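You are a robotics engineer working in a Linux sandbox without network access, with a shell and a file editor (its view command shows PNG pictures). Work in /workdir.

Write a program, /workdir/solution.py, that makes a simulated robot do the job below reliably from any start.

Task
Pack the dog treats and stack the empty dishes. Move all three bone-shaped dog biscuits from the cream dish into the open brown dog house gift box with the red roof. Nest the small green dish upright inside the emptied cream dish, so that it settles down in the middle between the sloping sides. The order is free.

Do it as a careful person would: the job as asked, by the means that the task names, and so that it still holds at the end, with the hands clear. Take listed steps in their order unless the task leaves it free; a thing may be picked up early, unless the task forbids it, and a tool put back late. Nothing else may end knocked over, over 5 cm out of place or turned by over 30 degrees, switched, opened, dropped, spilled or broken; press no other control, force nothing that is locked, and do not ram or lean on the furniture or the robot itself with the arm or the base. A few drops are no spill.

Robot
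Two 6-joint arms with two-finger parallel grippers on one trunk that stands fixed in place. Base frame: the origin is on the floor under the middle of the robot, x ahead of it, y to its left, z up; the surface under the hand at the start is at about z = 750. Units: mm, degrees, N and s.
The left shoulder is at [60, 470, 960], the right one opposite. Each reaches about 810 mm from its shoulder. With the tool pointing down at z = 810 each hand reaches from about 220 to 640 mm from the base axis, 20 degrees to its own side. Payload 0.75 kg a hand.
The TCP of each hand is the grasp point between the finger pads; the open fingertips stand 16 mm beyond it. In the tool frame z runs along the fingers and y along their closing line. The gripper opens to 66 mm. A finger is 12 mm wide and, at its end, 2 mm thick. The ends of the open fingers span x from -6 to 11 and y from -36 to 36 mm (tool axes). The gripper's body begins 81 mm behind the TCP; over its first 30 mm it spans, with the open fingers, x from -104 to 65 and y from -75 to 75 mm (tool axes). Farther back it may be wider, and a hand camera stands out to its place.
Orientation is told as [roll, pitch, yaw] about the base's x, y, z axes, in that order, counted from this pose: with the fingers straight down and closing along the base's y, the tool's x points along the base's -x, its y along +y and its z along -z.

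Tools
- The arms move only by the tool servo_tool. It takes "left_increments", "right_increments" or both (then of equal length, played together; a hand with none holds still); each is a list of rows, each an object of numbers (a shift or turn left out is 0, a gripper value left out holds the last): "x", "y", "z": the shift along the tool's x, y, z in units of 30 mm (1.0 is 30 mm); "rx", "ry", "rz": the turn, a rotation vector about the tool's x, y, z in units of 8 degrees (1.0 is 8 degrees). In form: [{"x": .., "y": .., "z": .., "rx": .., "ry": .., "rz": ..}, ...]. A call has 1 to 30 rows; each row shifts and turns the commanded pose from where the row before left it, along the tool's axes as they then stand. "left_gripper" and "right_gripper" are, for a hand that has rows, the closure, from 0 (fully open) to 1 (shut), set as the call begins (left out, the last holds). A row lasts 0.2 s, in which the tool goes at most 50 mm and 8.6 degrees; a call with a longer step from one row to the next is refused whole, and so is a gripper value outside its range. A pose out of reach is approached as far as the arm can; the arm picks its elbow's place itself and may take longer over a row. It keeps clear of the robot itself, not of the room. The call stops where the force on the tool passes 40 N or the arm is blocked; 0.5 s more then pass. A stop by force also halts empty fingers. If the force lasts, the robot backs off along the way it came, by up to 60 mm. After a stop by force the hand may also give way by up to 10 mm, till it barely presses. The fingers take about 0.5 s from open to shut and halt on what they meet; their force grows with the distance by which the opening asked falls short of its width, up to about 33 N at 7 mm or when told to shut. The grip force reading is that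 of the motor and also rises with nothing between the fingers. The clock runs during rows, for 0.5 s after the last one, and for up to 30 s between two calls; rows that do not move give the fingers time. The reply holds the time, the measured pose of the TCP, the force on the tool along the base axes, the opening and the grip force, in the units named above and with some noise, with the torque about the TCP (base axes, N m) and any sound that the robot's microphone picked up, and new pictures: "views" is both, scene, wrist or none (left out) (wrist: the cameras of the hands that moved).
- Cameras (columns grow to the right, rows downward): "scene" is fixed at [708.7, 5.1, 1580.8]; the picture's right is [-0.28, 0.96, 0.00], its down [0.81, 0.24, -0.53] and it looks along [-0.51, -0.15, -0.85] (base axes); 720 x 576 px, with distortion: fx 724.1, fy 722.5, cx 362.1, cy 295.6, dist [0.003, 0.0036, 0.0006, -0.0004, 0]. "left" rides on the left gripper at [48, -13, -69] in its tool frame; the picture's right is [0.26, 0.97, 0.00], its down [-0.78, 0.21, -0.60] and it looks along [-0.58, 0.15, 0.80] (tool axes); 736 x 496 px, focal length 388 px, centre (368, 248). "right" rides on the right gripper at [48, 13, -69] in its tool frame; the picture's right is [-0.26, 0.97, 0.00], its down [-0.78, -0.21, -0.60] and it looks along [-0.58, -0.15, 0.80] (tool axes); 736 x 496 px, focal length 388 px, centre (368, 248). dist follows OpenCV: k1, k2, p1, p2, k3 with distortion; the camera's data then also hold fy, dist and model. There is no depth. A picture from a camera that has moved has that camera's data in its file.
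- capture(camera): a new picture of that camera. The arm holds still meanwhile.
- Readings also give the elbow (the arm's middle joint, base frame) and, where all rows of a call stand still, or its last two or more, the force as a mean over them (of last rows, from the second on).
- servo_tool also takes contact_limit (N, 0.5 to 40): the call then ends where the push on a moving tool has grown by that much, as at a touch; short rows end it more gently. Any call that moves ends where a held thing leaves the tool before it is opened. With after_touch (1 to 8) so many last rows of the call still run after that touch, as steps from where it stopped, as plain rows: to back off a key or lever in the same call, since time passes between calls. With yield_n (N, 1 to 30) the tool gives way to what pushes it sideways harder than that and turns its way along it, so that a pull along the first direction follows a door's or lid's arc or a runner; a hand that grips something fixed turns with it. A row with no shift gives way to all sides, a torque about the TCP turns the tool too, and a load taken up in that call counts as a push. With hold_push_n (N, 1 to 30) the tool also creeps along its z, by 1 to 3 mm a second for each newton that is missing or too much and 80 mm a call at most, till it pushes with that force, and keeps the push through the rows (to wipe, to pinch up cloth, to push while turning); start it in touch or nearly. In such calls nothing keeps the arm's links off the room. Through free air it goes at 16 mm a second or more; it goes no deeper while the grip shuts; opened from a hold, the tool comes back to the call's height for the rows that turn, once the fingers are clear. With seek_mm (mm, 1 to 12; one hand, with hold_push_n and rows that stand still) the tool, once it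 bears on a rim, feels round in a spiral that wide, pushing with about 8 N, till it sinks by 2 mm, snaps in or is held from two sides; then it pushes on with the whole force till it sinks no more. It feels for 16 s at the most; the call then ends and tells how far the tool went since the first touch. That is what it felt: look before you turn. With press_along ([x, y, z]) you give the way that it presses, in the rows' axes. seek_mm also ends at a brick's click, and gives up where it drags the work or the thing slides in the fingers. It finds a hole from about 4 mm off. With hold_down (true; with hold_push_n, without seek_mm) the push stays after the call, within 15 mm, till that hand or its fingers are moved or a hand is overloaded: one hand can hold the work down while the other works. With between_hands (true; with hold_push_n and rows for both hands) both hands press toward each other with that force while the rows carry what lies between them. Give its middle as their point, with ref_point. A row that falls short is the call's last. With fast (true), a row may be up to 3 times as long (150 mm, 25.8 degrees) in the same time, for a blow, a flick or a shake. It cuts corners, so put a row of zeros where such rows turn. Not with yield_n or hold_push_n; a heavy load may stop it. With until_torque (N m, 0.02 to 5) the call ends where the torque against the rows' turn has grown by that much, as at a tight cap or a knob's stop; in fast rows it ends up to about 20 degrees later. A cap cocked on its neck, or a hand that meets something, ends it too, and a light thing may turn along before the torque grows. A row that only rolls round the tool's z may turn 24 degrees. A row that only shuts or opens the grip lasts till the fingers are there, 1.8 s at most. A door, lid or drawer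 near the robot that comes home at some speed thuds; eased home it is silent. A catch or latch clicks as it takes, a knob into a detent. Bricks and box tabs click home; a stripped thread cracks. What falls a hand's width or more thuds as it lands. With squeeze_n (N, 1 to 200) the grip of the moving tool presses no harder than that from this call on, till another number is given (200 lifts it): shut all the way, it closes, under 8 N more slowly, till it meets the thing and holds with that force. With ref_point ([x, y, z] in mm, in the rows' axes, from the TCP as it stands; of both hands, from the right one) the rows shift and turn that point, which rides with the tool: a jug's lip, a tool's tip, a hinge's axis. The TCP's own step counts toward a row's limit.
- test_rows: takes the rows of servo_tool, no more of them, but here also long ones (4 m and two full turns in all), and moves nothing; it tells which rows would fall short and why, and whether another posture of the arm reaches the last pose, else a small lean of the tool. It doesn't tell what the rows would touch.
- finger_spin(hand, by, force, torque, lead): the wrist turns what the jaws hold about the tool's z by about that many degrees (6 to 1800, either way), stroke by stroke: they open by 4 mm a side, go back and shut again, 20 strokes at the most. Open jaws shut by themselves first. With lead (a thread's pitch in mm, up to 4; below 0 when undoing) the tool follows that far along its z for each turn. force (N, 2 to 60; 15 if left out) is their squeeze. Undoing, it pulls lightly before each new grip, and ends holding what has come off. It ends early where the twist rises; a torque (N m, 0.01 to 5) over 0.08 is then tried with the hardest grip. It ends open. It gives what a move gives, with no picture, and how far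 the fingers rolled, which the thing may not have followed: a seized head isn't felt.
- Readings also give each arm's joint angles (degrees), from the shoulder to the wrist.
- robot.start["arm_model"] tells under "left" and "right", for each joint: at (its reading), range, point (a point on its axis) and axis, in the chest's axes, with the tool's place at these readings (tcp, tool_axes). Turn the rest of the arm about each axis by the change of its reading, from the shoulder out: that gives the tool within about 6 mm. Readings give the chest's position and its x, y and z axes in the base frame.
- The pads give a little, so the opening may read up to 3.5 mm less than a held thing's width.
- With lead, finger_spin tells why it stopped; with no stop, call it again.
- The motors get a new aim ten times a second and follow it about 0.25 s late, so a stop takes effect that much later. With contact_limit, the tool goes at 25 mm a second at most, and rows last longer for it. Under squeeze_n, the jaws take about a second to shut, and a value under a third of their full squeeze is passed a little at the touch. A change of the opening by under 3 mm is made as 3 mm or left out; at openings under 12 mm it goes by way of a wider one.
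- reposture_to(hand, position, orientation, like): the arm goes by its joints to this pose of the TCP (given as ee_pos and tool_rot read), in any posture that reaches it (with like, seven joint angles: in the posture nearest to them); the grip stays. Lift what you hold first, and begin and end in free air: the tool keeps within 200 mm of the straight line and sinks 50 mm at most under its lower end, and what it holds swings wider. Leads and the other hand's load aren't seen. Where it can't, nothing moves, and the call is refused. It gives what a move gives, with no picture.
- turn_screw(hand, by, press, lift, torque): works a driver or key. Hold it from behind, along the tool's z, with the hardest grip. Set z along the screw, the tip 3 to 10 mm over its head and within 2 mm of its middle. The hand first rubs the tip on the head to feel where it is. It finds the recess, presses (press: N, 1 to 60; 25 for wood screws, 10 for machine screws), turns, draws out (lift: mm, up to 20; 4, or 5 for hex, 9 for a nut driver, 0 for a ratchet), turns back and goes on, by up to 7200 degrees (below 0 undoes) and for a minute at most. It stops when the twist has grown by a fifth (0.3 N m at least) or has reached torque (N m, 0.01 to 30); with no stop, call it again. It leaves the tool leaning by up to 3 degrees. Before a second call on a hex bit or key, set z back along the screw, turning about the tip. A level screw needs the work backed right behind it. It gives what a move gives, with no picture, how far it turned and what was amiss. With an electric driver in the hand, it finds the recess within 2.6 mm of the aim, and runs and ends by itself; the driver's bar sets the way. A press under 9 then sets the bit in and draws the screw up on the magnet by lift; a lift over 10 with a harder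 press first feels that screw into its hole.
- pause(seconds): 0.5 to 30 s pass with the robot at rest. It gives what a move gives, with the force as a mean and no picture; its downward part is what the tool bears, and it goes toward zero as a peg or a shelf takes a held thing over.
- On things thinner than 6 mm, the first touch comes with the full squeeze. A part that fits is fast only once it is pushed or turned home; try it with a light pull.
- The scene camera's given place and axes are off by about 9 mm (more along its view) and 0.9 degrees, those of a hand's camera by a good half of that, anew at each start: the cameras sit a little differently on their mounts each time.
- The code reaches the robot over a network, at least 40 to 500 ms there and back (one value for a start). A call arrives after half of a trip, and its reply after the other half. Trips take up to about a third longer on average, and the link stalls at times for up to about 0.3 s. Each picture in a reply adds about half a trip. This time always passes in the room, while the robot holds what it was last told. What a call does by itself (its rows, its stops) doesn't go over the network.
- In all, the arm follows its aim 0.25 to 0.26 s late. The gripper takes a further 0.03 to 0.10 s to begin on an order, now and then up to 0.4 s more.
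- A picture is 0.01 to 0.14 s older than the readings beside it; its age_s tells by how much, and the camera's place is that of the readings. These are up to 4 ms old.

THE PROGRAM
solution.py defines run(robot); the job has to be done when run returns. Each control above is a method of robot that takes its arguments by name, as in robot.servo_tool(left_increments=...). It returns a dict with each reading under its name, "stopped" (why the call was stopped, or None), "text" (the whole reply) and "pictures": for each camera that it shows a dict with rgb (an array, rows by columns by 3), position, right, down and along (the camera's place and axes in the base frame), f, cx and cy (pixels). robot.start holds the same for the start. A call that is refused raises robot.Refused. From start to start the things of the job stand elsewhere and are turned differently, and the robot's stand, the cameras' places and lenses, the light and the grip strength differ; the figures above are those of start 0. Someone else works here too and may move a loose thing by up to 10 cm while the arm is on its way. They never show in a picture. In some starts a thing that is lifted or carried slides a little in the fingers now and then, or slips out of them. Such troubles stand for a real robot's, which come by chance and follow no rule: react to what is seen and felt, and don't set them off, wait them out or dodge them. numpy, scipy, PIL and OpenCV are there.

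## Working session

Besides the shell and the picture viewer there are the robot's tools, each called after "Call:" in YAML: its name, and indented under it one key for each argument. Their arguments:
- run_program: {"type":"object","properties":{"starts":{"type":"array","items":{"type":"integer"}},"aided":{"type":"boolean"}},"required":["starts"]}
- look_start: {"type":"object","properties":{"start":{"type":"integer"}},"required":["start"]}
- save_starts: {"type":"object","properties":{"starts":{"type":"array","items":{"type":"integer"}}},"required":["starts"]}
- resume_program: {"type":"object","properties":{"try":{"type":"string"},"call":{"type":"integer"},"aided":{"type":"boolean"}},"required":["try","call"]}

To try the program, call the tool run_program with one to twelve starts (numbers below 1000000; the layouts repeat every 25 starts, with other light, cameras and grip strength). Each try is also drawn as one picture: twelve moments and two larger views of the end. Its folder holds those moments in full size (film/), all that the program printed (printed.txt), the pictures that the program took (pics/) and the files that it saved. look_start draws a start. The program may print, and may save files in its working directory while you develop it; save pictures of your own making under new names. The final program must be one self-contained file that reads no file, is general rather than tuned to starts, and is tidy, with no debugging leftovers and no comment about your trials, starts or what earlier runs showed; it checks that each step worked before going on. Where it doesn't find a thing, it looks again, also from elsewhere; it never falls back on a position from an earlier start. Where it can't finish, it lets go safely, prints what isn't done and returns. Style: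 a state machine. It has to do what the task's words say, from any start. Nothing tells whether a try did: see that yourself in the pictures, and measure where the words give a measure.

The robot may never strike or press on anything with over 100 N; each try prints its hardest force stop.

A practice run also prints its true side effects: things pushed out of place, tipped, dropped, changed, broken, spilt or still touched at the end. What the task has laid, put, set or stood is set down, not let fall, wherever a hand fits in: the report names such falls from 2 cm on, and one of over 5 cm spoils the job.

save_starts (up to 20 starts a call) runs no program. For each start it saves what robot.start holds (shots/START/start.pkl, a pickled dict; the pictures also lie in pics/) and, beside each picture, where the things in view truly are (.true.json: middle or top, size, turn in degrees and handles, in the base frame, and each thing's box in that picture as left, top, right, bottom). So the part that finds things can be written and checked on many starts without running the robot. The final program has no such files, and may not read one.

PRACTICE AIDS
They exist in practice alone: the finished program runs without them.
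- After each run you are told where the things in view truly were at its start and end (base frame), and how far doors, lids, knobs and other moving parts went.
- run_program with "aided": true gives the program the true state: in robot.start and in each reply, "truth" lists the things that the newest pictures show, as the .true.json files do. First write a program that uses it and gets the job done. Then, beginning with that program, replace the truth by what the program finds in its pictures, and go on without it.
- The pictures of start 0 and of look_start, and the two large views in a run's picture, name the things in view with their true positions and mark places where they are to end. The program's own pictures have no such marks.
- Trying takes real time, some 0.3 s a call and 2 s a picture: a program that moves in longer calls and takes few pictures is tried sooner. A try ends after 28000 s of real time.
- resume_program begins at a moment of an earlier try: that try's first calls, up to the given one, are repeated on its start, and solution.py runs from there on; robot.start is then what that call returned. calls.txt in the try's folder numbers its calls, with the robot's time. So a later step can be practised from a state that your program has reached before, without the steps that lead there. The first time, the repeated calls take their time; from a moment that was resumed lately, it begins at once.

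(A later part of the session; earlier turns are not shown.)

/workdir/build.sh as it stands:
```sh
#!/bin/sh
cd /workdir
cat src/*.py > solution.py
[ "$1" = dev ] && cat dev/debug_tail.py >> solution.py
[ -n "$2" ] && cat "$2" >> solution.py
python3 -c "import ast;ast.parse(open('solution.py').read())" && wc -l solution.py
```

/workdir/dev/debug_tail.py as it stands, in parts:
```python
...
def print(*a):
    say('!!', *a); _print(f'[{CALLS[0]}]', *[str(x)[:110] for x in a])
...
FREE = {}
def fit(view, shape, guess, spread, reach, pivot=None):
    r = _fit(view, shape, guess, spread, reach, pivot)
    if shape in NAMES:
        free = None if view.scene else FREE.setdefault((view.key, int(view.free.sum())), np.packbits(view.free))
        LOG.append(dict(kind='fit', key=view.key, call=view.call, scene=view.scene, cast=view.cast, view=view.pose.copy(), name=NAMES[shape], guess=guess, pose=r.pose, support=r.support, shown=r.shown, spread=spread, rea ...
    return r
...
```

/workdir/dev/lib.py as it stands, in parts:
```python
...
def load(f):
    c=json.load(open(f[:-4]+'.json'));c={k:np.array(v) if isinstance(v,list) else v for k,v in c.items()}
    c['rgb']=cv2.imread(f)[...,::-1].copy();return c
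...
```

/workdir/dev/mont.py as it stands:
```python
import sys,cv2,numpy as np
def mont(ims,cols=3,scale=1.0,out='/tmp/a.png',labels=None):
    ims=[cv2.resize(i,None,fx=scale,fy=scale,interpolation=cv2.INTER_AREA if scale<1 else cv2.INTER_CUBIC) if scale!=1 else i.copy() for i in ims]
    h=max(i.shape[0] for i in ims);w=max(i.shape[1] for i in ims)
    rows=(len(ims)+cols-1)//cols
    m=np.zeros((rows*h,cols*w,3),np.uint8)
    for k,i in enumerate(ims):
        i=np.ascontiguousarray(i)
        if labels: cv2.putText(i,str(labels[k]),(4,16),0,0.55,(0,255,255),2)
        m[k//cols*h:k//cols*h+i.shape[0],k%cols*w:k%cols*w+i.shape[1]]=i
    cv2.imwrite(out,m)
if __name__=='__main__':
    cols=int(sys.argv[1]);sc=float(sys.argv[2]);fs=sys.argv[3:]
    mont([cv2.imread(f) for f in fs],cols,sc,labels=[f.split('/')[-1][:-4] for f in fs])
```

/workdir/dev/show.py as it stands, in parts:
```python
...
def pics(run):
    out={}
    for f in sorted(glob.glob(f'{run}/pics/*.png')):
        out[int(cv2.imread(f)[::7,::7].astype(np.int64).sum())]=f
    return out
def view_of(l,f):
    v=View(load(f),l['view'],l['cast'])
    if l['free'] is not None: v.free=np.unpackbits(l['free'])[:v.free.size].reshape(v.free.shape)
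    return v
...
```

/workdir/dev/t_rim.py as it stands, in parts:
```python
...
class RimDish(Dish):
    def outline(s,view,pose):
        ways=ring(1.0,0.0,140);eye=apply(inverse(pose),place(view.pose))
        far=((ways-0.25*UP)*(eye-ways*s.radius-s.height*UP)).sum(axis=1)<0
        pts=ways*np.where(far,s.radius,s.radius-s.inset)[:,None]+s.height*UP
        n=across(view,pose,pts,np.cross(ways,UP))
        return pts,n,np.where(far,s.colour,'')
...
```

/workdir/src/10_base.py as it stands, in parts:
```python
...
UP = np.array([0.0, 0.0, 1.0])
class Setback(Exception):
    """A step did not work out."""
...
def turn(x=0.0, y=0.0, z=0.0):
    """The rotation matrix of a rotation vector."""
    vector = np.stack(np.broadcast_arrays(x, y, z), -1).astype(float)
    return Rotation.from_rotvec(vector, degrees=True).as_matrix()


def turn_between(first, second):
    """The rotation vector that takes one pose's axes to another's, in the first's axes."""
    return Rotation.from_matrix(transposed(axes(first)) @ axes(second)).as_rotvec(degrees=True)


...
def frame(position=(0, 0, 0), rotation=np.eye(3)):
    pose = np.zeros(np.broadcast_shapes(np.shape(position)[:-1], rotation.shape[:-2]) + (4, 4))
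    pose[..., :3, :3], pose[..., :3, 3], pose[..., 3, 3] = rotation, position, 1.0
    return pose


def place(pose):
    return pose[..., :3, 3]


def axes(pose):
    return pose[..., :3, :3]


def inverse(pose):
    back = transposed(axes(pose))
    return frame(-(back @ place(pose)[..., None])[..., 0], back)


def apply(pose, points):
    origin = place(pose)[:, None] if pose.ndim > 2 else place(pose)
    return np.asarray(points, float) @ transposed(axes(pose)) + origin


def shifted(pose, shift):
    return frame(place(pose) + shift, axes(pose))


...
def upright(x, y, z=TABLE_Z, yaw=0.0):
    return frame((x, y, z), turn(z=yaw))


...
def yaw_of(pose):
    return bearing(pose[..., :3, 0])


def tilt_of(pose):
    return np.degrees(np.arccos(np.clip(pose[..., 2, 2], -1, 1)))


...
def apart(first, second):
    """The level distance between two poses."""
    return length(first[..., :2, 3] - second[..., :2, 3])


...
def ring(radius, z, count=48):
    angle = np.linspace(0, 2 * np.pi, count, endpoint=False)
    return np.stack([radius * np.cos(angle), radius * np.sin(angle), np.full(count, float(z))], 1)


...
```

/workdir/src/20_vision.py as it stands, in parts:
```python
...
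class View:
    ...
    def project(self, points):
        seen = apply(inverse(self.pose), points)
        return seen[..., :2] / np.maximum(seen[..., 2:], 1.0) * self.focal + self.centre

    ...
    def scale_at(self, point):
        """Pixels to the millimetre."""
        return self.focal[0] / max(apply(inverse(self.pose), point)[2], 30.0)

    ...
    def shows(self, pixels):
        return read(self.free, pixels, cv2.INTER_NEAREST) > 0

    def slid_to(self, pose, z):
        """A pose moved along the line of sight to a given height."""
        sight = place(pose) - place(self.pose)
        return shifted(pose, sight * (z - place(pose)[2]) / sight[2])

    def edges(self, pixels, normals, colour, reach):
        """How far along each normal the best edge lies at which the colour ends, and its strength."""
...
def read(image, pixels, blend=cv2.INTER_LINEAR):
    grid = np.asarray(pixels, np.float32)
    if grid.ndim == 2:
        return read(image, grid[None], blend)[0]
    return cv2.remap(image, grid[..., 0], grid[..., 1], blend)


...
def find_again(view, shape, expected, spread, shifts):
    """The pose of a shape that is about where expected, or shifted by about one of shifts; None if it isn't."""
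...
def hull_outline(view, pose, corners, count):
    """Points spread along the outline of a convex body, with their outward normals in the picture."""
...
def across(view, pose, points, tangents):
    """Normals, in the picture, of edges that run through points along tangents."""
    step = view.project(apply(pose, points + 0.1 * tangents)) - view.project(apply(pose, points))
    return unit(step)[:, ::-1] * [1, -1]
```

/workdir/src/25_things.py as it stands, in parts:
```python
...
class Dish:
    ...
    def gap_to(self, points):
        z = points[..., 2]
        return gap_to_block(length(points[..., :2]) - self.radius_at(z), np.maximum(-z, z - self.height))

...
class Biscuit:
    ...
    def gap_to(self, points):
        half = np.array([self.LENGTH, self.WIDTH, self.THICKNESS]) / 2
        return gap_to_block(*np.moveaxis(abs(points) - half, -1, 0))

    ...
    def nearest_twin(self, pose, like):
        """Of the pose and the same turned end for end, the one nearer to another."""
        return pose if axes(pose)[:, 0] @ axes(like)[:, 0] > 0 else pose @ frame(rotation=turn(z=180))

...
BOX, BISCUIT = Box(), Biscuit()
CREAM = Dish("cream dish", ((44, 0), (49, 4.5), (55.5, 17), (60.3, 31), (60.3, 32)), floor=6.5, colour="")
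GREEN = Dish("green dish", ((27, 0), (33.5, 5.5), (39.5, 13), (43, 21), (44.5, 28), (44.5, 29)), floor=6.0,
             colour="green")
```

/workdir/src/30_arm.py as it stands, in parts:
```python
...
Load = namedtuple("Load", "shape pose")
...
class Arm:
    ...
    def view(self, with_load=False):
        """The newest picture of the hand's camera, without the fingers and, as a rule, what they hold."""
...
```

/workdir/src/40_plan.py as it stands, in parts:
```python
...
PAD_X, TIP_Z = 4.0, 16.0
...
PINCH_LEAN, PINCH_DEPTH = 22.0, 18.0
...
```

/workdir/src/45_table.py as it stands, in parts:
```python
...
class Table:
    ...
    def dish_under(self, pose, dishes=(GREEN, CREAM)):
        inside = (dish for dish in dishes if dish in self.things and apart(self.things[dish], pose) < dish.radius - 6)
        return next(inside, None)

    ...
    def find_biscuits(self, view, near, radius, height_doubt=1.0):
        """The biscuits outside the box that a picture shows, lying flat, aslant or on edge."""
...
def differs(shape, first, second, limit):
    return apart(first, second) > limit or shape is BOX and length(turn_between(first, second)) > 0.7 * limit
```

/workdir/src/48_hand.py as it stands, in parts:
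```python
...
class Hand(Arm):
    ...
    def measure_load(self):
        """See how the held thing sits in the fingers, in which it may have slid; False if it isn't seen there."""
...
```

```bash
cd /workdir && grep -h "TEXT" runs/*/log.txt | sort | uniq -c | sort -rn | head -20; grep -rh "stopped" runs/00*/printed.txt | head; cat dev/show.py | head -60; cat dev/t_scene.py; cat dev/t_plan.py; cat dev/stats.py
```

```text
      1    TEXT time_s: 202.8 | left_ee_pos: [335.1, 452.8, 1066.4] | left_tool_rot: [-1.2, -1.7, 0.0] | left_wrist_force: [0.1, 0.0, -0.1] | left_wrist_torque: [0.02, -0.02, -0.01] | left_opening: 66.0 | left_grasp_force: 0.2 | left_joint angles: [2.8, -16.9, 0.0, 106.6, 1.1, 88.6, 2.7] | left_elbow: [29.9, 470.9, 1264.1] | right_e ... st position: [-0.1, 0.1, 960.0] | chest axes: [[1.0, 0.0, 0.0], [0.0, 1.0, 0.0], [0.0, 0.0, 1.0]] | stopped in row 22 (right hand): the held thing left the tool; the commanded pose is now the measured one
      1    TEXT None ['heard: thud']
dict_keys(['stopped', 'text', 'time_s', 'left_ee_pos', 'left_tool_rot', 'left_wrist_force', 'left_wrist_torque', 'left_opening', 'left_grasp_force', 'left_joint angles', 'left_elbow', 'right_ee_pos', 'right_tool_rot', 'right_wrist_force', 'right_wrist_torque', 'right_opening', 'right_grasp_force', 'right_joint angles', 'right_elbow', 'chest position', 'chest axes', 'truth', 'pictures', 'arm_model'])
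dict_keys(['stopped', 'text', 'time_s', 'left_ee_pos', 'left_tool_rot', 'left_wrist_force', 'left_wrist_torque', 'left_opening', 'left_grasp_force', 'left_joint angles', 'left_elbow', 'right_ee_pos', 'right_tool_rot', 'right_wrist_force', 'right_wrist_torque', 'right_opening', 'right_grasp_force', 'right_joint angles', 'right_elbow', "right joints allow a turn about the tool's z of", 'chest position', 'chest axes', 'truth', 'pictures'])
{'stopped': None, 'text': 'right hand would fall short: row 1 (row 1: the arm is stretched; short by 165.0 mm and 0.0 degrees; no clear posture reaches the last pose from here)', 'right hand would fall short': 'row 1 (row 1: the arm is stretched; short by 165.0 mm and 0.0 degrees; no clear posture reaches the last pose from here)', 'truth': [{'name': 'dog biscuit', 'centre': [278.0, 4.0, 761.0], 'size': [37.0, 16.0, 9.0], 'yaw': -87.0, 'tilt': 0, 'foot_top_z': [757.0, 766.0]}, {'name': 'dog house gift box', 'centre': [491.0, -55.0, 794.0], 'size': [87.0, 71.0, 88.0], 'yaw': 12.0, 'tilt': 0, 'foot_top_z': [750.0, 838.0]}, {'name': 'dog biscuit', 'centre': [300.0, 0.0, 761.0], 'size': [37.0, 16.0, 9.0], 'yaw': -94.0, 'tilt': 0, 'foot_top_z': [757.0, 766.0]}, {'name': 'dog biscuit', 'centre': [322.0, -4.0, 761.0], 'size': [37.0, 16.0, 9.0], 'yaw': -88.0, 'tilt': 0, 'foot_top_z': [757.0, 766.0]}, {'name': 'bead dish', 'centre': [321.0, -293.0, 765.0], 'size': [90.0, 88.0, 29.0], 'yaw': -139.0, 'tilt': 0, 'foot_top_z': [750.0, 779.0]}, {'name': 'treat dish', 'centre': [300.0, 0.0, 766.0], 'size': [124.0, 121.0, 32.0], 'yaw': -90.0, 'tilt': 0, 'foot_top_z': [750.0, 782.0]}, {'name': 'gift box roof', 'centre': [487.0, -34.0, 850.0], 'handles': [[482.0, -13.0, 860.0]], 'moves': 'turns', 'axis': [-0.98, -0.21, 0.0], 'pivot': [492.0, -58.0, 838.0],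 'now': 200.0, 'shut_open': [0.0, 200.0]}, {'name': 'white card scrap', 'centre': [533.0, -190.0, 750.0], 'corners': [[575.0, -244.0, 750.0], [575.0, -136.0, 750.0], [491.0, -135.0, 750.0], [491.0, -243.0, 750.0]], 'top_z': 750.0, 'own_corners': [[491.0, -135.0, 750.0], [491.0, -243.0, 750.0], [575.0, -244.0, 750.0], [575.0, -136.0, 750.0]], 'lies_open': 1.0}, {'name': 'small acrylic block', 'centre': [536.0, -320.0, 762.0], 'size': [42.0, 48.0, 17.0], 'yaw': -85.0, 'tilt': 0, 'foot_top_z': [753.0, 770.0]}, {'name': 'dog stamp', 'centre': [622.0, -302.0, 769.0], 'size': [49.0, 54.0, 3.0], 'yaw': -90.0, 'tilt': 0, 'foot_top_z': [767.0, 770.0]}, {'name': 'large acrylic block', 'centre': [623.0, -303.0, 758.0], 'size': [71.0, 81.0, 17.0], 'yaw': 90.0, 'tilt': 180, 'foot_top_z': [750.0, 767.0]}, {'name': 'stamping platform lid', 'centre': [495.0, 240.0, 764.0], 'handles': [[402.0, 240.0, 765.0]], 'moves': 'turns', 'axis': [0.0, 1.0, 0.0], 'pivot': [584.0, 240.0, 764.0], 'now': -0.3, 'shut_open': [0.0, 180.0]}, {'name': 'cream card', 'centre': [440.0, 430.0, 750.0], 'corners': [[481.0, 380.0, 750.0], [473.0, 485.0, 750.0], [400.0, 480.0, 750.0], [407.0, 375.0, 750.0]], 'top_z': 750.0, 'own_corners': [[400.0, 480.0, 750.0], [407.0, 375.0, 750.0], [481.0, 380.0, 750.0], [473.0, 485.0, 750.0]], 'lies_open': 1.0}, {'name': 'stamping platform', 'centre': [499.0, 240.0, 759.0], 'size': [150.0, 178.0, 17.0], 'yaw': -90.0, 'tilt': 0, 'foot_top_z': [750.0, 767.0]}, {'name': 'woof word stamp', 'centre': [515.0, 235.0, 760.0], 'size': [38.0, 14.0, 3.0], 'yaw': 90.0, 'tilt': 180, 'foot_top_z': [758.0, 761.0]}, {'name': 'black ink pad', 'centre': [629.0, -404.0, 760.0], 'size': [100.0, 69.0, 15.0], 'yaw': -109.0, 'tilt': 180, 'foot_top_z': [753.0, 768.0]}], 'pictures': {}}
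box t=20.0 [544.7 -82.5 937.6] err [-15.2  16.5 -12.2] rot [ 10.1  10.3 -55.2] F [-5.7 -6.1 -2.9] op 66.1 0.1 dq [  -5.69   -0.79    1.15    1.71   -0.65 -145.77] eq [ 2.2   0.73  0.76 -0.39 -0.43 59.21] stopped in row 14 (right hand): the force on the tool passed its limit at 40 N (the readings are from after the stop); the commanded pose is now the measured one
[60] setback: the right arm stopped: stopped in row 22 (right hand): the held thing left the tool; the commanded pose is now the measured one
"""python3 -m dev.show RUN cols scale call[s|w] ... : pictures with the best logged fits"""
from dev.lib import *
import os
SH=dict(BOX=BOX,CREAM=CREAM,GREEN=GREEN,BISCUIT=BISCUIT)
def pics(run):
    out={}
    for f in sorted(glob.glob(f'{run}/pics/*.png')):
        out[int(cv2.imread(f)[::7,::7].astype(np.int64).sum())]=f
    return out
def view_of(l,f):
    v=View(load(f),l['view'],l['cast'])
    if l['free'] is not None: v.free=np.unpackbits(l['free'])[:v.free.size].reshape(v.free.shape)
    return v
if __name__=='__main__':
    run=glob.glob(f'runs/{sys.argv[1]}*')[0];L=[l for l in pickle.load(open(run+'/log.pkl','rb')) if l['kind']=='fit'];P=pics(run);ims=[];labs=[]
    for a in sys.argv[4:]:
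        sc=a.endswith('s');n=int(a.rstrip('s'));ls=[l for l in L if l['call']==n and l['scene']==sc]
        if not ls: print('none',a);continue
        f=P[ls[0]['key']];im=cv2.imread(f)
        for name in SH:
            k=sorted([l for l in ls if l['name']==name],key=lambda l:-l['support'])[:3 if name=='BISCUIT' else 1]
            for l in k: overlay(im,view_of(l,f),SH[name],l['pose'],(0,255,0) if l['support']>.6 else (255,0,255))
        ims.append(im);labs.append(f'{a} {os.path.basename(f)}')
    mont(ims,int(sys.argv[2]),float(sys.argv[3]),labels=labs)
from dev.lib import *
for s in range(40):
    c=pickle.load(open(f'shots/{s}/start.pkl','rb'))['pictures']['scene'];T=truth(s);t0=time.time()
    v=View(c,camera_pose(c),colour_cast(c));out=f'{s:2d}'
    for n,sh in(('box',BOX),('cream',CREAM),('green',GREEN)):
        r=find(v,sh,(450,-30,750),450,(15,15,12,.7,.7,15))
        if not r: out+=f' | {n} NONE';continue
        a=r[0];out+=f' | {n} {apart(a.pose,T[n]):4.1f} '+(f'{wrap(yaw_of(a.pose)-yaw_of(T[n])):4.1f} ' if n=='box' else '')+f'{a.support:.2f} {a.shown:.2f}'
        o=[x.support for x in r if apart(x.pose,a.pose)>10 or (n=='box' and abs(wrap(yaw_of(x.pose)-yaw_of(a.pose)))>5)]
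        if o: out+=f' alt{max(o):.2f}'
    r=find(v,BISCUIT,(450,-30,750),450,(5,5,3,.5,.5,15))
    out+=' | '+' '.join(f'{min(apart(a.pose,b) for b in T["bis"]):.0f}/{a.support:.2f}' for a in r)
    print(out,f'{time.time()-t0:.1f}s')
from dev.lib import *
class R:
    Refused=KeyError
R.start=pickle.load(open('/workdir/shots/0/start.pkl','rb'))
job=Job(R)
for h in job.hands: h.reading=h.home
for s in map(int,sys.argv[1:]) if len(sys.argv)>1 else range(25):
    T=truth(s);t0=time.time()
    job.things.update({BOX:T['box'],CREAM:T['cream'],GREEN:T['green']})
    out=f'{s:2d}'
    for a in job.hands:
        a.load=None;a.reading=a.home
        p,r=job.plan_packing(a,T['bis'][2]);held=inverse(p.pose)@T['bis'][2]
        loc=inverse(T['box'])@r.pose;j=a.linkage.joints(r.pose)
        out+=f' | pick {p.cost:3.0f} rel {r.cost:4.0f} at {place(loc@held).round()} lean {180-tilt_of(loc):2.0f} g {gap_to_hand(r.pose[None],r.opening,apply(T["box"],BOX.solid))[0]:.1f}'
    a=job.hands[0];t,np_=job.plan_nesting(a);tl=job.plan_nesting(job.hands[1])[0];a.reading=t.pose;a.load=Load(GREEN,inverse(t.pose)@T['green']);a.opening=2
    g=job.things.pop(GREEN);st=a.at_height(t.pose,24);n=a.level_over(T['cream'],24,np_);w=plan_low_way(a,st,n,job.table.obstacles(CREAM))
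    out+=f' | dish {t.cost:.0f} L {tl.cost:.0f} side {place(a.load.pose)[1]:.0f} q {a.linkage.joints(t.pose)[3:].round()} {a.linkage.joints(n)[3:].round()} clear {clearance(a,w,2,job.table.obstacles(CREAM)).min():.0f} strain {a.strain(w).max():.0f}'
    print(out,f'{time.time()-t0:.1f}s',flush=True)
"""python3 -m dev.stats PREFIX : margins per run"""
import sys,glob,re,pickle,numpy as np
np.set_printoptions(precision=1,suppress=True,linewidth=220)
for pre in sys.argv[1:]:
  for run in sorted(glob.glob(f'runs/{pre}*')):
    try: L=open(run+'/log.txt').read().split('\n')
    except Exception: continue
    state=None;sup={};F=0;err={};depth=[];lean=[];bz=[];costs=[];extra=[]
    for l in L:
        if l.startswith('##'): state=l[3:]
        m=re.match(r'\s+(found|again x\d+) (\w+) .*sup ([\d.]+) shown ([\d.]+)',l)
        if m:
            k=m[2][:3]+('' if m[1]=='found' else "'"); sup[k]=min(sup.get(k,9),float(m[3]))
        m=re.match(r'\[\d+\].*err \[(.*?)\].*F \[(.*?)\]',l)
        if m:
            e=np.array(m[1].split(),float);f=np.array(m[2].split(),float);F=max(F,np.linalg.norm(f))
            if state in('take_biscuit','release_biscuit','take_dish','set_dish'): err.setdefault(state,[]).append(e)
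        m=re.match(r'\s+load (\w+) \[(.*?)\] z \[(.*?)\] *(depth (.*))?',l)
        if m:
            z=np.array(m[3].split(),float);p=np.array(m[2].split(),float)
            if m[1]!='True': extra.append('noload@'+state)
            if m[5]: depth.append(float(m[5]));lean.append(np.degrees(np.arctan2(abs(z[1]),-z[2])))
            elif state=='take_biscuit': bz.append(p[2])
        m=re.match(r'\s+plan cost (\d+)',l)
        if m: costs.append(int(m[1]))
        if 'TEXT' in l: extra.append(l.strip()[5:70])
        if l.startswith('!! Set'): extra.append(l[12:50])
    print(run[5:],' '.join(f'{k}{v*100:.0f}' for k,v in sorted(sup.items())),f'|F{F:.0f} cost{max(costs or [0])} bz',np.array(bz),'dep',np.array(depth[:1]+depth[-1:]),'lean',np.array(lean[-1:]),extra)
```

```bash
cd /workdir && cp -r src /tmp/src_v012 && python3 - <<'EOF'
from dev.ed import sub
# --- fit: no pivot
sub(20,'''def fit(view, shape, guess, spread, reach, pivot=None):
    """Move a shape till its outline lies on the picture's edges.

    spread is the doubt in the guess, along and about the axes of a pivot, and reach that in its outline.
    The result tells what part of the outline is in view, and what part of that has an edge.
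    """
    pose, change, pivot = guess, np.zeros(6), frame(place(guess)) if pivot is None else pivot
''','''def fit(view, shape, guess, spread, reach):
    """Move a shape till its outline lies on the picture's edges.

    spread is the doubt in the guess, along and about the base's axes, and reach that in its outline.
    The result tells what part of the outline is in view, and what part of that has an edge.
    """
    pose, change = guess, np.zeros(6)
''')
sub(20,'''                              for way in axes(pivot).T], 1)
            slope = np.c_[slope, np.radians(np.cross(apply(inverse(pivot), places) - change[:3], slope))]
''','''                              for way in np.eye(3)], 1)
            slope = np.c_[slope, np.radians(np.cross(places - place(pose), slope))]
''')
sub(20,'''            pose = pivot @ frame(change[:3], turn(*change[3:])) @ inverse(pivot) @ guess
''','''            pose = frame(place(guess) + change[:3], turn(*change[3:]) @ axes(guess))
''')
# --- dish outline
sub(25,'''    def outline(self, view, pose):
        points, normals = hull_outline(view, pose, self.corners, 140)
        return points, normals, np.full(len(points), self.colour)
''','''    def outline(self, view, pose):
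        """The whole outline; of a coloured dish seen from close by, the rim alone."""
        if not self.colour or view.scale_at(place(pose)) < 2.3:
            points, normals = hull_outline(view, pose, self.corners, 140)
            return points, normals, np.full(len(points), self.colour)
        ways, top = ring(1.0, 0.0, 140), self.height * UP
        sight = apply(inverse(pose), place(view.pose)) - ways * self.radius - top
        far = ((ways - 0.25 * UP) * sight).sum(axis=1) < 0
        points = ways * np.where(far, self.radius, self.radius - 1)[:, None] + top
        return points, across(view, pose, points, np.cross(ways, UP)), np.where(far, self.colour, "")
''')
sub(25,'''        pixels = view.project(apply(pose, ring(self.radius - 7, self.height - 2, 144)))
''','''        pixels = view.project(apply(pose, ring(self.radius - 4, self.height - 0.5, 144)))
''')
sub(40,'PINCH_LEAN, PINCH_DEPTH = 22.0, 18.0','PINCH_LEAN, PINCH_DEPTH = 22.0, 17.0')
EOF
sed -i 's/def fit(view, shape, guess, spread, reach, pivot=None):/def fit(view, shape, guess, spread, reach):/; s/r = _fit(view, shape, guess, spread, reach, pivot)/r = _fit(view, shape, guess, spread, reach)/' dev/debug_tail.py
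cat dev/lib.py | head -40; ./build.sh dev
cat > dev/t_tmp.py <<'EOF'
from dev.show import *
S=pickle.load(open('/tmp/sets.pkl','rb'))
for key,D in (('over',GREEN),('overc',CREAM),('cream',CREAM),('near',GREEN),('held',GREEN)):
    out=[]
    for l in S[key]:
        v=view_of(l,l['file']);r=[]
        for dr,dz in ((7,2),(5,1),(4,.5),(3,0)):
            px=v.project(apply(l['pose'],ring(D.radius-dr,D.height-dz,144)));px=px[v.shows(px)]
            r.append(read(v.colours['green'],px).mean() if D is GREEN else read(v.colours["dark"] + v.colours["red"] + v.colours["green"], px).mean())
        out.append(r+[v.scale_at(place(l['pose']))])
    out=np.array(out)*100;print(key,len(out));print(np.percentile(out,[0,5,50,95,100],axis=0).round())
EOF
python3 -m dev.t_tmp
```

```text
import glob,json,pickle,sys,time
sys.path.insert(0,'/workdir/dev')
from mont import mont
for _f in sorted(glob.glob('/workdir/src/*.py')): exec(compile(open(_f).read(),_f,'exec'))
np.set_printoptions(precision=1,suppress=True,linewidth=200)
def load(f):
    c=json.load(open(f[:-4]+'.json'));c={k:np.array(v) if isinstance(v,list) else v for k,v in c.items()}
    c['rgb']=cv2.imread(f)[...,::-1].copy();return c
def truth(s):
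    T=json.load(open(f'/workdir/shots/{s%25}/pics/000_scene.true.json'))['things'];o={}
    for t in T: o.setdefault(t['name'],[]).append(t)
    r=o['gift box roof'][0];b=o['dog house gift box'][0];c=o['treat dish'][0];g=o['bead dish'][0]
    return dict(box=upright(*r['pivot'][:2],750,b['yaw']),cream=upright(*c['centre'][:2],750,c['yaw']),green=upright(*g['centre'][:2],750,g['yaw']),bis=[upright(*t['centre'][:2],761.2,t['yaw']) for t in o['dog biscuit']])
def draw(im,uv,col=(0,255,0),S=1):
    for p in uv: cv2.circle(im,tuple(np.round((np.clip(p,-5000,5000)*S+(S-1)/2)*8).astype(int).tolist()),7,col,-1,cv2.LINE_AA,3)
def overlay(im,v,shape,pose,col=(0,255,0),S=1):
    uv=v.project(apply(pose,shape.outline(v,pose)[0]));draw(im,uv[v.shows(uv)],col,S)
wrap=lambda a,p=360:(a+p/2)%p-p/2
1660 solution.py
over 53
[[ 95.  94.  93.  92. 118.]
 [ 97.  97.  97.  97. 120.]
 [100. 100. 100. 100. 145.]
 [100. 100. 100. 100. 168.]
 [100. 100. 100. 100. 176.]]
overc 120
[[  0.   0.   0.   0. 113.]
 [  0.   0.   0.   0. 114.]
 [  0.   0.   0.   0. 129.]
 [ 28.  20.  15.   7. 173.]
 [ 51.  45.  37.  25. 180.]]
cream 46
[[  0.   0.   0.   0. 201.]
 [  0.   0.   0.   0. 220.]
 [  0.   0.   0.   0. 259.]
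 [ 16.  13.  11.  10. 280.]
 [ 32.  26.  21.  12. 294.]]
near 59
[[  0.   0.   0.   0. 219.]
 [ 89.  87.  86.  84. 228.]
 [ 99. 100. 100. 100. 251.]
 [100. 100. 100. 100. 274.]
 [100. 100. 100. 100. 281.]]
held 100
[[ 90.  85.  85.  85. 241.]
 [ 92.  90.  90.  89. 278.]
 [100. 100. 100. 100. 320.]
 [100. 100. 100. 100. 362.]
 [100. 100. 100. 100. 371.]]
```

```bash
cd /workdir && python3 - <<'EOF'
from dev.ed import sub
sub(25,'view.scale_at(place(pose)) < 2.3','view.scale_at(place(pose)) < 2.0')
sub(25,'ring(self.radius - 4, self.height - 0.5, 144)','ring(self.radius - 3, self.height, 144)')
# --- measure_load
sub(48,'''        slides = shape.REACH * np.array([[0.8], [1.6], [2.4]]) * axes(self.pose)[:, 2]
        seen = find_again(self.view(with_load=True), shape, self.pose @ held, (4, 4, 4, 7, 7, 7), slides)
        if seen is not None:
            self.load = Load(shape, inverse(self.pose) @ seen)
        return seen is not None
''','''        slides = shape.REACH * np.array([[0.8], [-0.8], [1.6], [2.4]]) * axes(self.pose)[:, 2]
        seen = find_again(self.view(with_load=True), shape, self.pose @ held, (4, 4, 4, 7, 7, 7), slides)
        if seen is None or abs(shape.gap_to(apply(inverse(seen) @ self.pose, (PAD_X, 0, TIP_Z - 4)))) > 5:
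            return False
        self.load = Load(shape, inverse(self.pose) @ seen)
        return True
''')
# --- relocate_biscuit
sub(48,'''    def relocate(self, shape, expected, tilt=1.5):
        """The pose of the box or a dish in the newest picture, taken from close by."""
        seen = find_again(self.view(), shape, expected, (6, 6, 3, tilt, tilt, 3), ring(10, 0, 6))
        if seen is None or differs(shape, expected, seen, 25):
            raise Setback(f"the {shape.name} is no longer where it was")
        self.things[shape] = seen
        return seen

    def relocate_biscuit(self, expected):
        found = self.table.find_biscuits(self.view(), place(expected), 12, height_doubt=4.0)
        seen = min(found, key=lambda pose: apart(pose, expected), default=None)
        if seen is None or apart(seen, expected) > 10:
            raise Setback("the biscuit is no longer where it was")
        return BISCUIT.nearest_twin(seen, expected)
''','''    def see_again(self, shape, tilt=1.5):
        """Note the pose of the box or a dish in a picture taken from close by; False if it isn't there."""
        expected = self.things[shape]
        seen = find_again(self.view(), shape, expected, (6, 6, 3, tilt, tilt, 3), ring(10, 0, 6))
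        if seen is None or differs(shape, expected, seen, 25):
            return False
        self.things[shape] = seen
        return True

    def relocate(self, shape, tilt=1.5):
        if not self.see_again(shape, tilt):
            raise Setback(f"the {shape.name} is no longer where it was")
        return self.things[shape]

    def relocate_biscuit(self, expected):
        """The pose of a biscuit seen from close by. The dish that it lies in shows how far the hand has drifted."""
        dish, leeway = self.table.dish_under(expected), 22
        before = self.things.get(dish)
        if dish and self.see_again(dish):
            expected, leeway = shifted(expected, place(self.things[dish]) - place(before)), 8
        found = self.table.find_biscuits(self.view(), place(expected), leeway + 4, height_doubt=4.0)
        found = [BISCUIT.nearest_twin(pose, expected) for pose in found]
        misses = [apart(pose, expected) + 0.2 * abs(turn_between(expected, pose)[2]) for pose in found]
        if min(misses, default=np.inf) > leeway:
            raise Setback("the biscuit is no longer where it was")
        return found[np.argmin(misses)]
''')
sub(50,'''        def relocate(expected):
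            hand.measure_load()''','''        def relocate(_):
            hand.measure_load()''')
sub(50,'return hand.relocate(BOX, expected)','return hand.relocate(BOX)')
sub(50,'''        hand.relocate(BOX, self.things[BOX])
''','''        hand.relocate(BOX)
''')
sub(50,'lambda expected: hand.relocate(GREEN, expected, tilt)','lambda _: hand.relocate(GREEN, tilt)')
sub(50,'hand.relocate(CREAM, self.things[CREAM], 0.5)','hand.relocate(CREAM, 0.5)')
EOF
cat > dev/t_tmp.py <<'EOF'
from dev.show import *
import re
# overview -> hover: does the dish's drift explain the biscuit's?
rows=[]
for run in sorted(glob.glob('runs/01[12]*')):
    L=[l for l in pickle.load(open(run+'/log.pkl','rb')) if l['kind']=='fit' and not l['scene']];P=pics(run)
    calls=sorted({l['call'] for l in L});last=None;n=0
    for c in calls:
        ls=[l for l in L if l['call']==c]
        cr=[l for l in ls if l['name']=='CREAM' and l['spread'][0]==15 and l['support']>.5]
        bs=[l for l in ls if l['name']=='BISCUIT' and l['spread'][0]==5 and l['support']>.68]
        if cr and bs and bs[0]['spread'][2]!=4:
            b=max(cr,key=lambda l:l['support']);v=view_of(b,P[b['key']])
            pose=upright(*(apply(b['pose'],32*UP)-32*UP));last=(v.slid_to(pose,750),[l['pose'] for l in bs]);continue
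        hs=[l for l in bs if l['spread'][2]==4]
        if hs and last and n<6:
            n+=1
            h=max(hs,key=lambda l:l['support']);v=view_of(h,P[h['key']]);t0=time.time()
            best=fit(v,CREAM,last[0],(6,6,3,1.5,1.5,3),7)
            seen=find_again(v,CREAM,last[0],(6,6,3,1.5,1.5,3),ring(10,0,6))
            if seen is None: print(run[5:],c,'no dish',best.support,best.shown);last=None;continue
            d=place(seen)-place(last[0]);e=min(last[1],key=lambda p:apart(shifted(p,d),h['pose']))
            g=v.slid_to(h['pose'],place(seen)[2]+6.5+4.5);hh=fit(v,BISCUIT,g,(5,5,4,.3,.3,15),3)
            rows.append([apart(e,h['pose']),apart(shifted(e,d),hh.pose),abs(wrap(yaw_of(e)-yaw_of(hh.pose),180)),best.support*100,best.shown*100,place(hh.pose)[2]-place(g)[2],place(hh.pose)[2]-place(h['pose'])[2],d[2],tilt_of(seen)]);last=None
rows=np.array(rows);print(len(rows));print(np.percentile(rows,[0,5,50,95,100],axis=0))
EOF
python3 -m dev.t_tmp
```

```text
60
[[  0.2   0.3   0.   66.4  33.6  -3.6  -0.1  -2.8   0. ]
 [  0.8   0.4   0.   86.9  34.3  -2.8  -0.1  -1.8   0.2]
 [  3.1   1.3   0.4  97.5  48.6  -1.4   0.    1.    1. ]
 [ 12.    4.5   1.1 100.   76.5   0.1   0.2   3.5   2.1]
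 [ 34.4  32.    1.2 100.   77.9   1.3   0.3   4.5   2.7]]
```

```bash
cd /workdir && cat > /tmp/e.py <<'EOF'
import glob,re,numpy as np
np.set_printoptions(precision=1,suppress=True,linewidth=220)
E={}
for run in sorted(glob.glob('runs/01[12]*')):
    st=None;k=0
    for l in open(run+'/log.txt'):
        if l.startswith('##'): st=l[3:].strip();k=0
        m=re.match(r'\[\d+\].*err \[(.*?)\].*F \[(.*?)\]',l)
        if m:
            k+=1
            if k==2 and st in('take_biscuit','release_biscuit','take_dish','set_dish'): E.setdefault(st,[]).append((np.array(m[1].split(),float),run[5:]))
for k,v in E.items():
    e=np.array([a for a,_ in v]);n=np.linalg.norm(e,axis=1)
    print(k,len(e),'norm',np.percentile(n,[50,90,100]),'z',np.percentile(e[:,2],[0,10,50,90,100]),[(v[i][1],e[i]) for i in np.argsort(-n)[:4]])
EOF
python3 /tmp/e.py; grep -l "left the tool" runs/*/log.txt
```

```text
take_biscuit 52 norm [1.3 2.3 3.5] z [-2.8  0.   0.9  1.4  1.9] [('012_start119', array([-1. ,  1.9, -2.8])), ('012_start117', array([-1.1,  1.9,  1.1])), ('011_start111', array([-0.1, -2. ,  1.4])), ('012_start110', array([0.1, 1.5, 1.9]))]
release_biscuit 52 norm [1.2 2.2 3.4] z [-2.8 -1.4 -0.3  1.   2.3] [('012_start119', array([-1.4,  1.4, -2.8])), ('012_start116', array([ 0.1, -1.2,  2.3])), ('012_start110', array([2.5, 0.3, 0.6])), ('012_start112', array([0.3, 1. , 2.1]))]
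take_dish 25 norm [ 1.3 10.8 13.8] z [-1.3 -0.3  0.5 10.  12.5] [('012_start105', array([-1.7,  5.5, 12.5])), ('012_start105', array([-2.1,  3.4, 10.7])), ('012_start116', array([-1.3,  3.6, 10.1])), ('012_start105', array([-2.1,  3.6,  9.9]))]
set_dish 22 norm [3.9 5.2 6.2] z [-0.2  1.7  3.5  4.9  6. ] [('011_start111', array([1.1, 1. , 6. ])), ('012_start104', array([1. , 1.8, 4.8])), ('012_start102', array([-1.3, -0.7,  5. ])), ('011_start100', array([1.5, 0.8, 4.9]))]
runs/007_start0/log.txt
```

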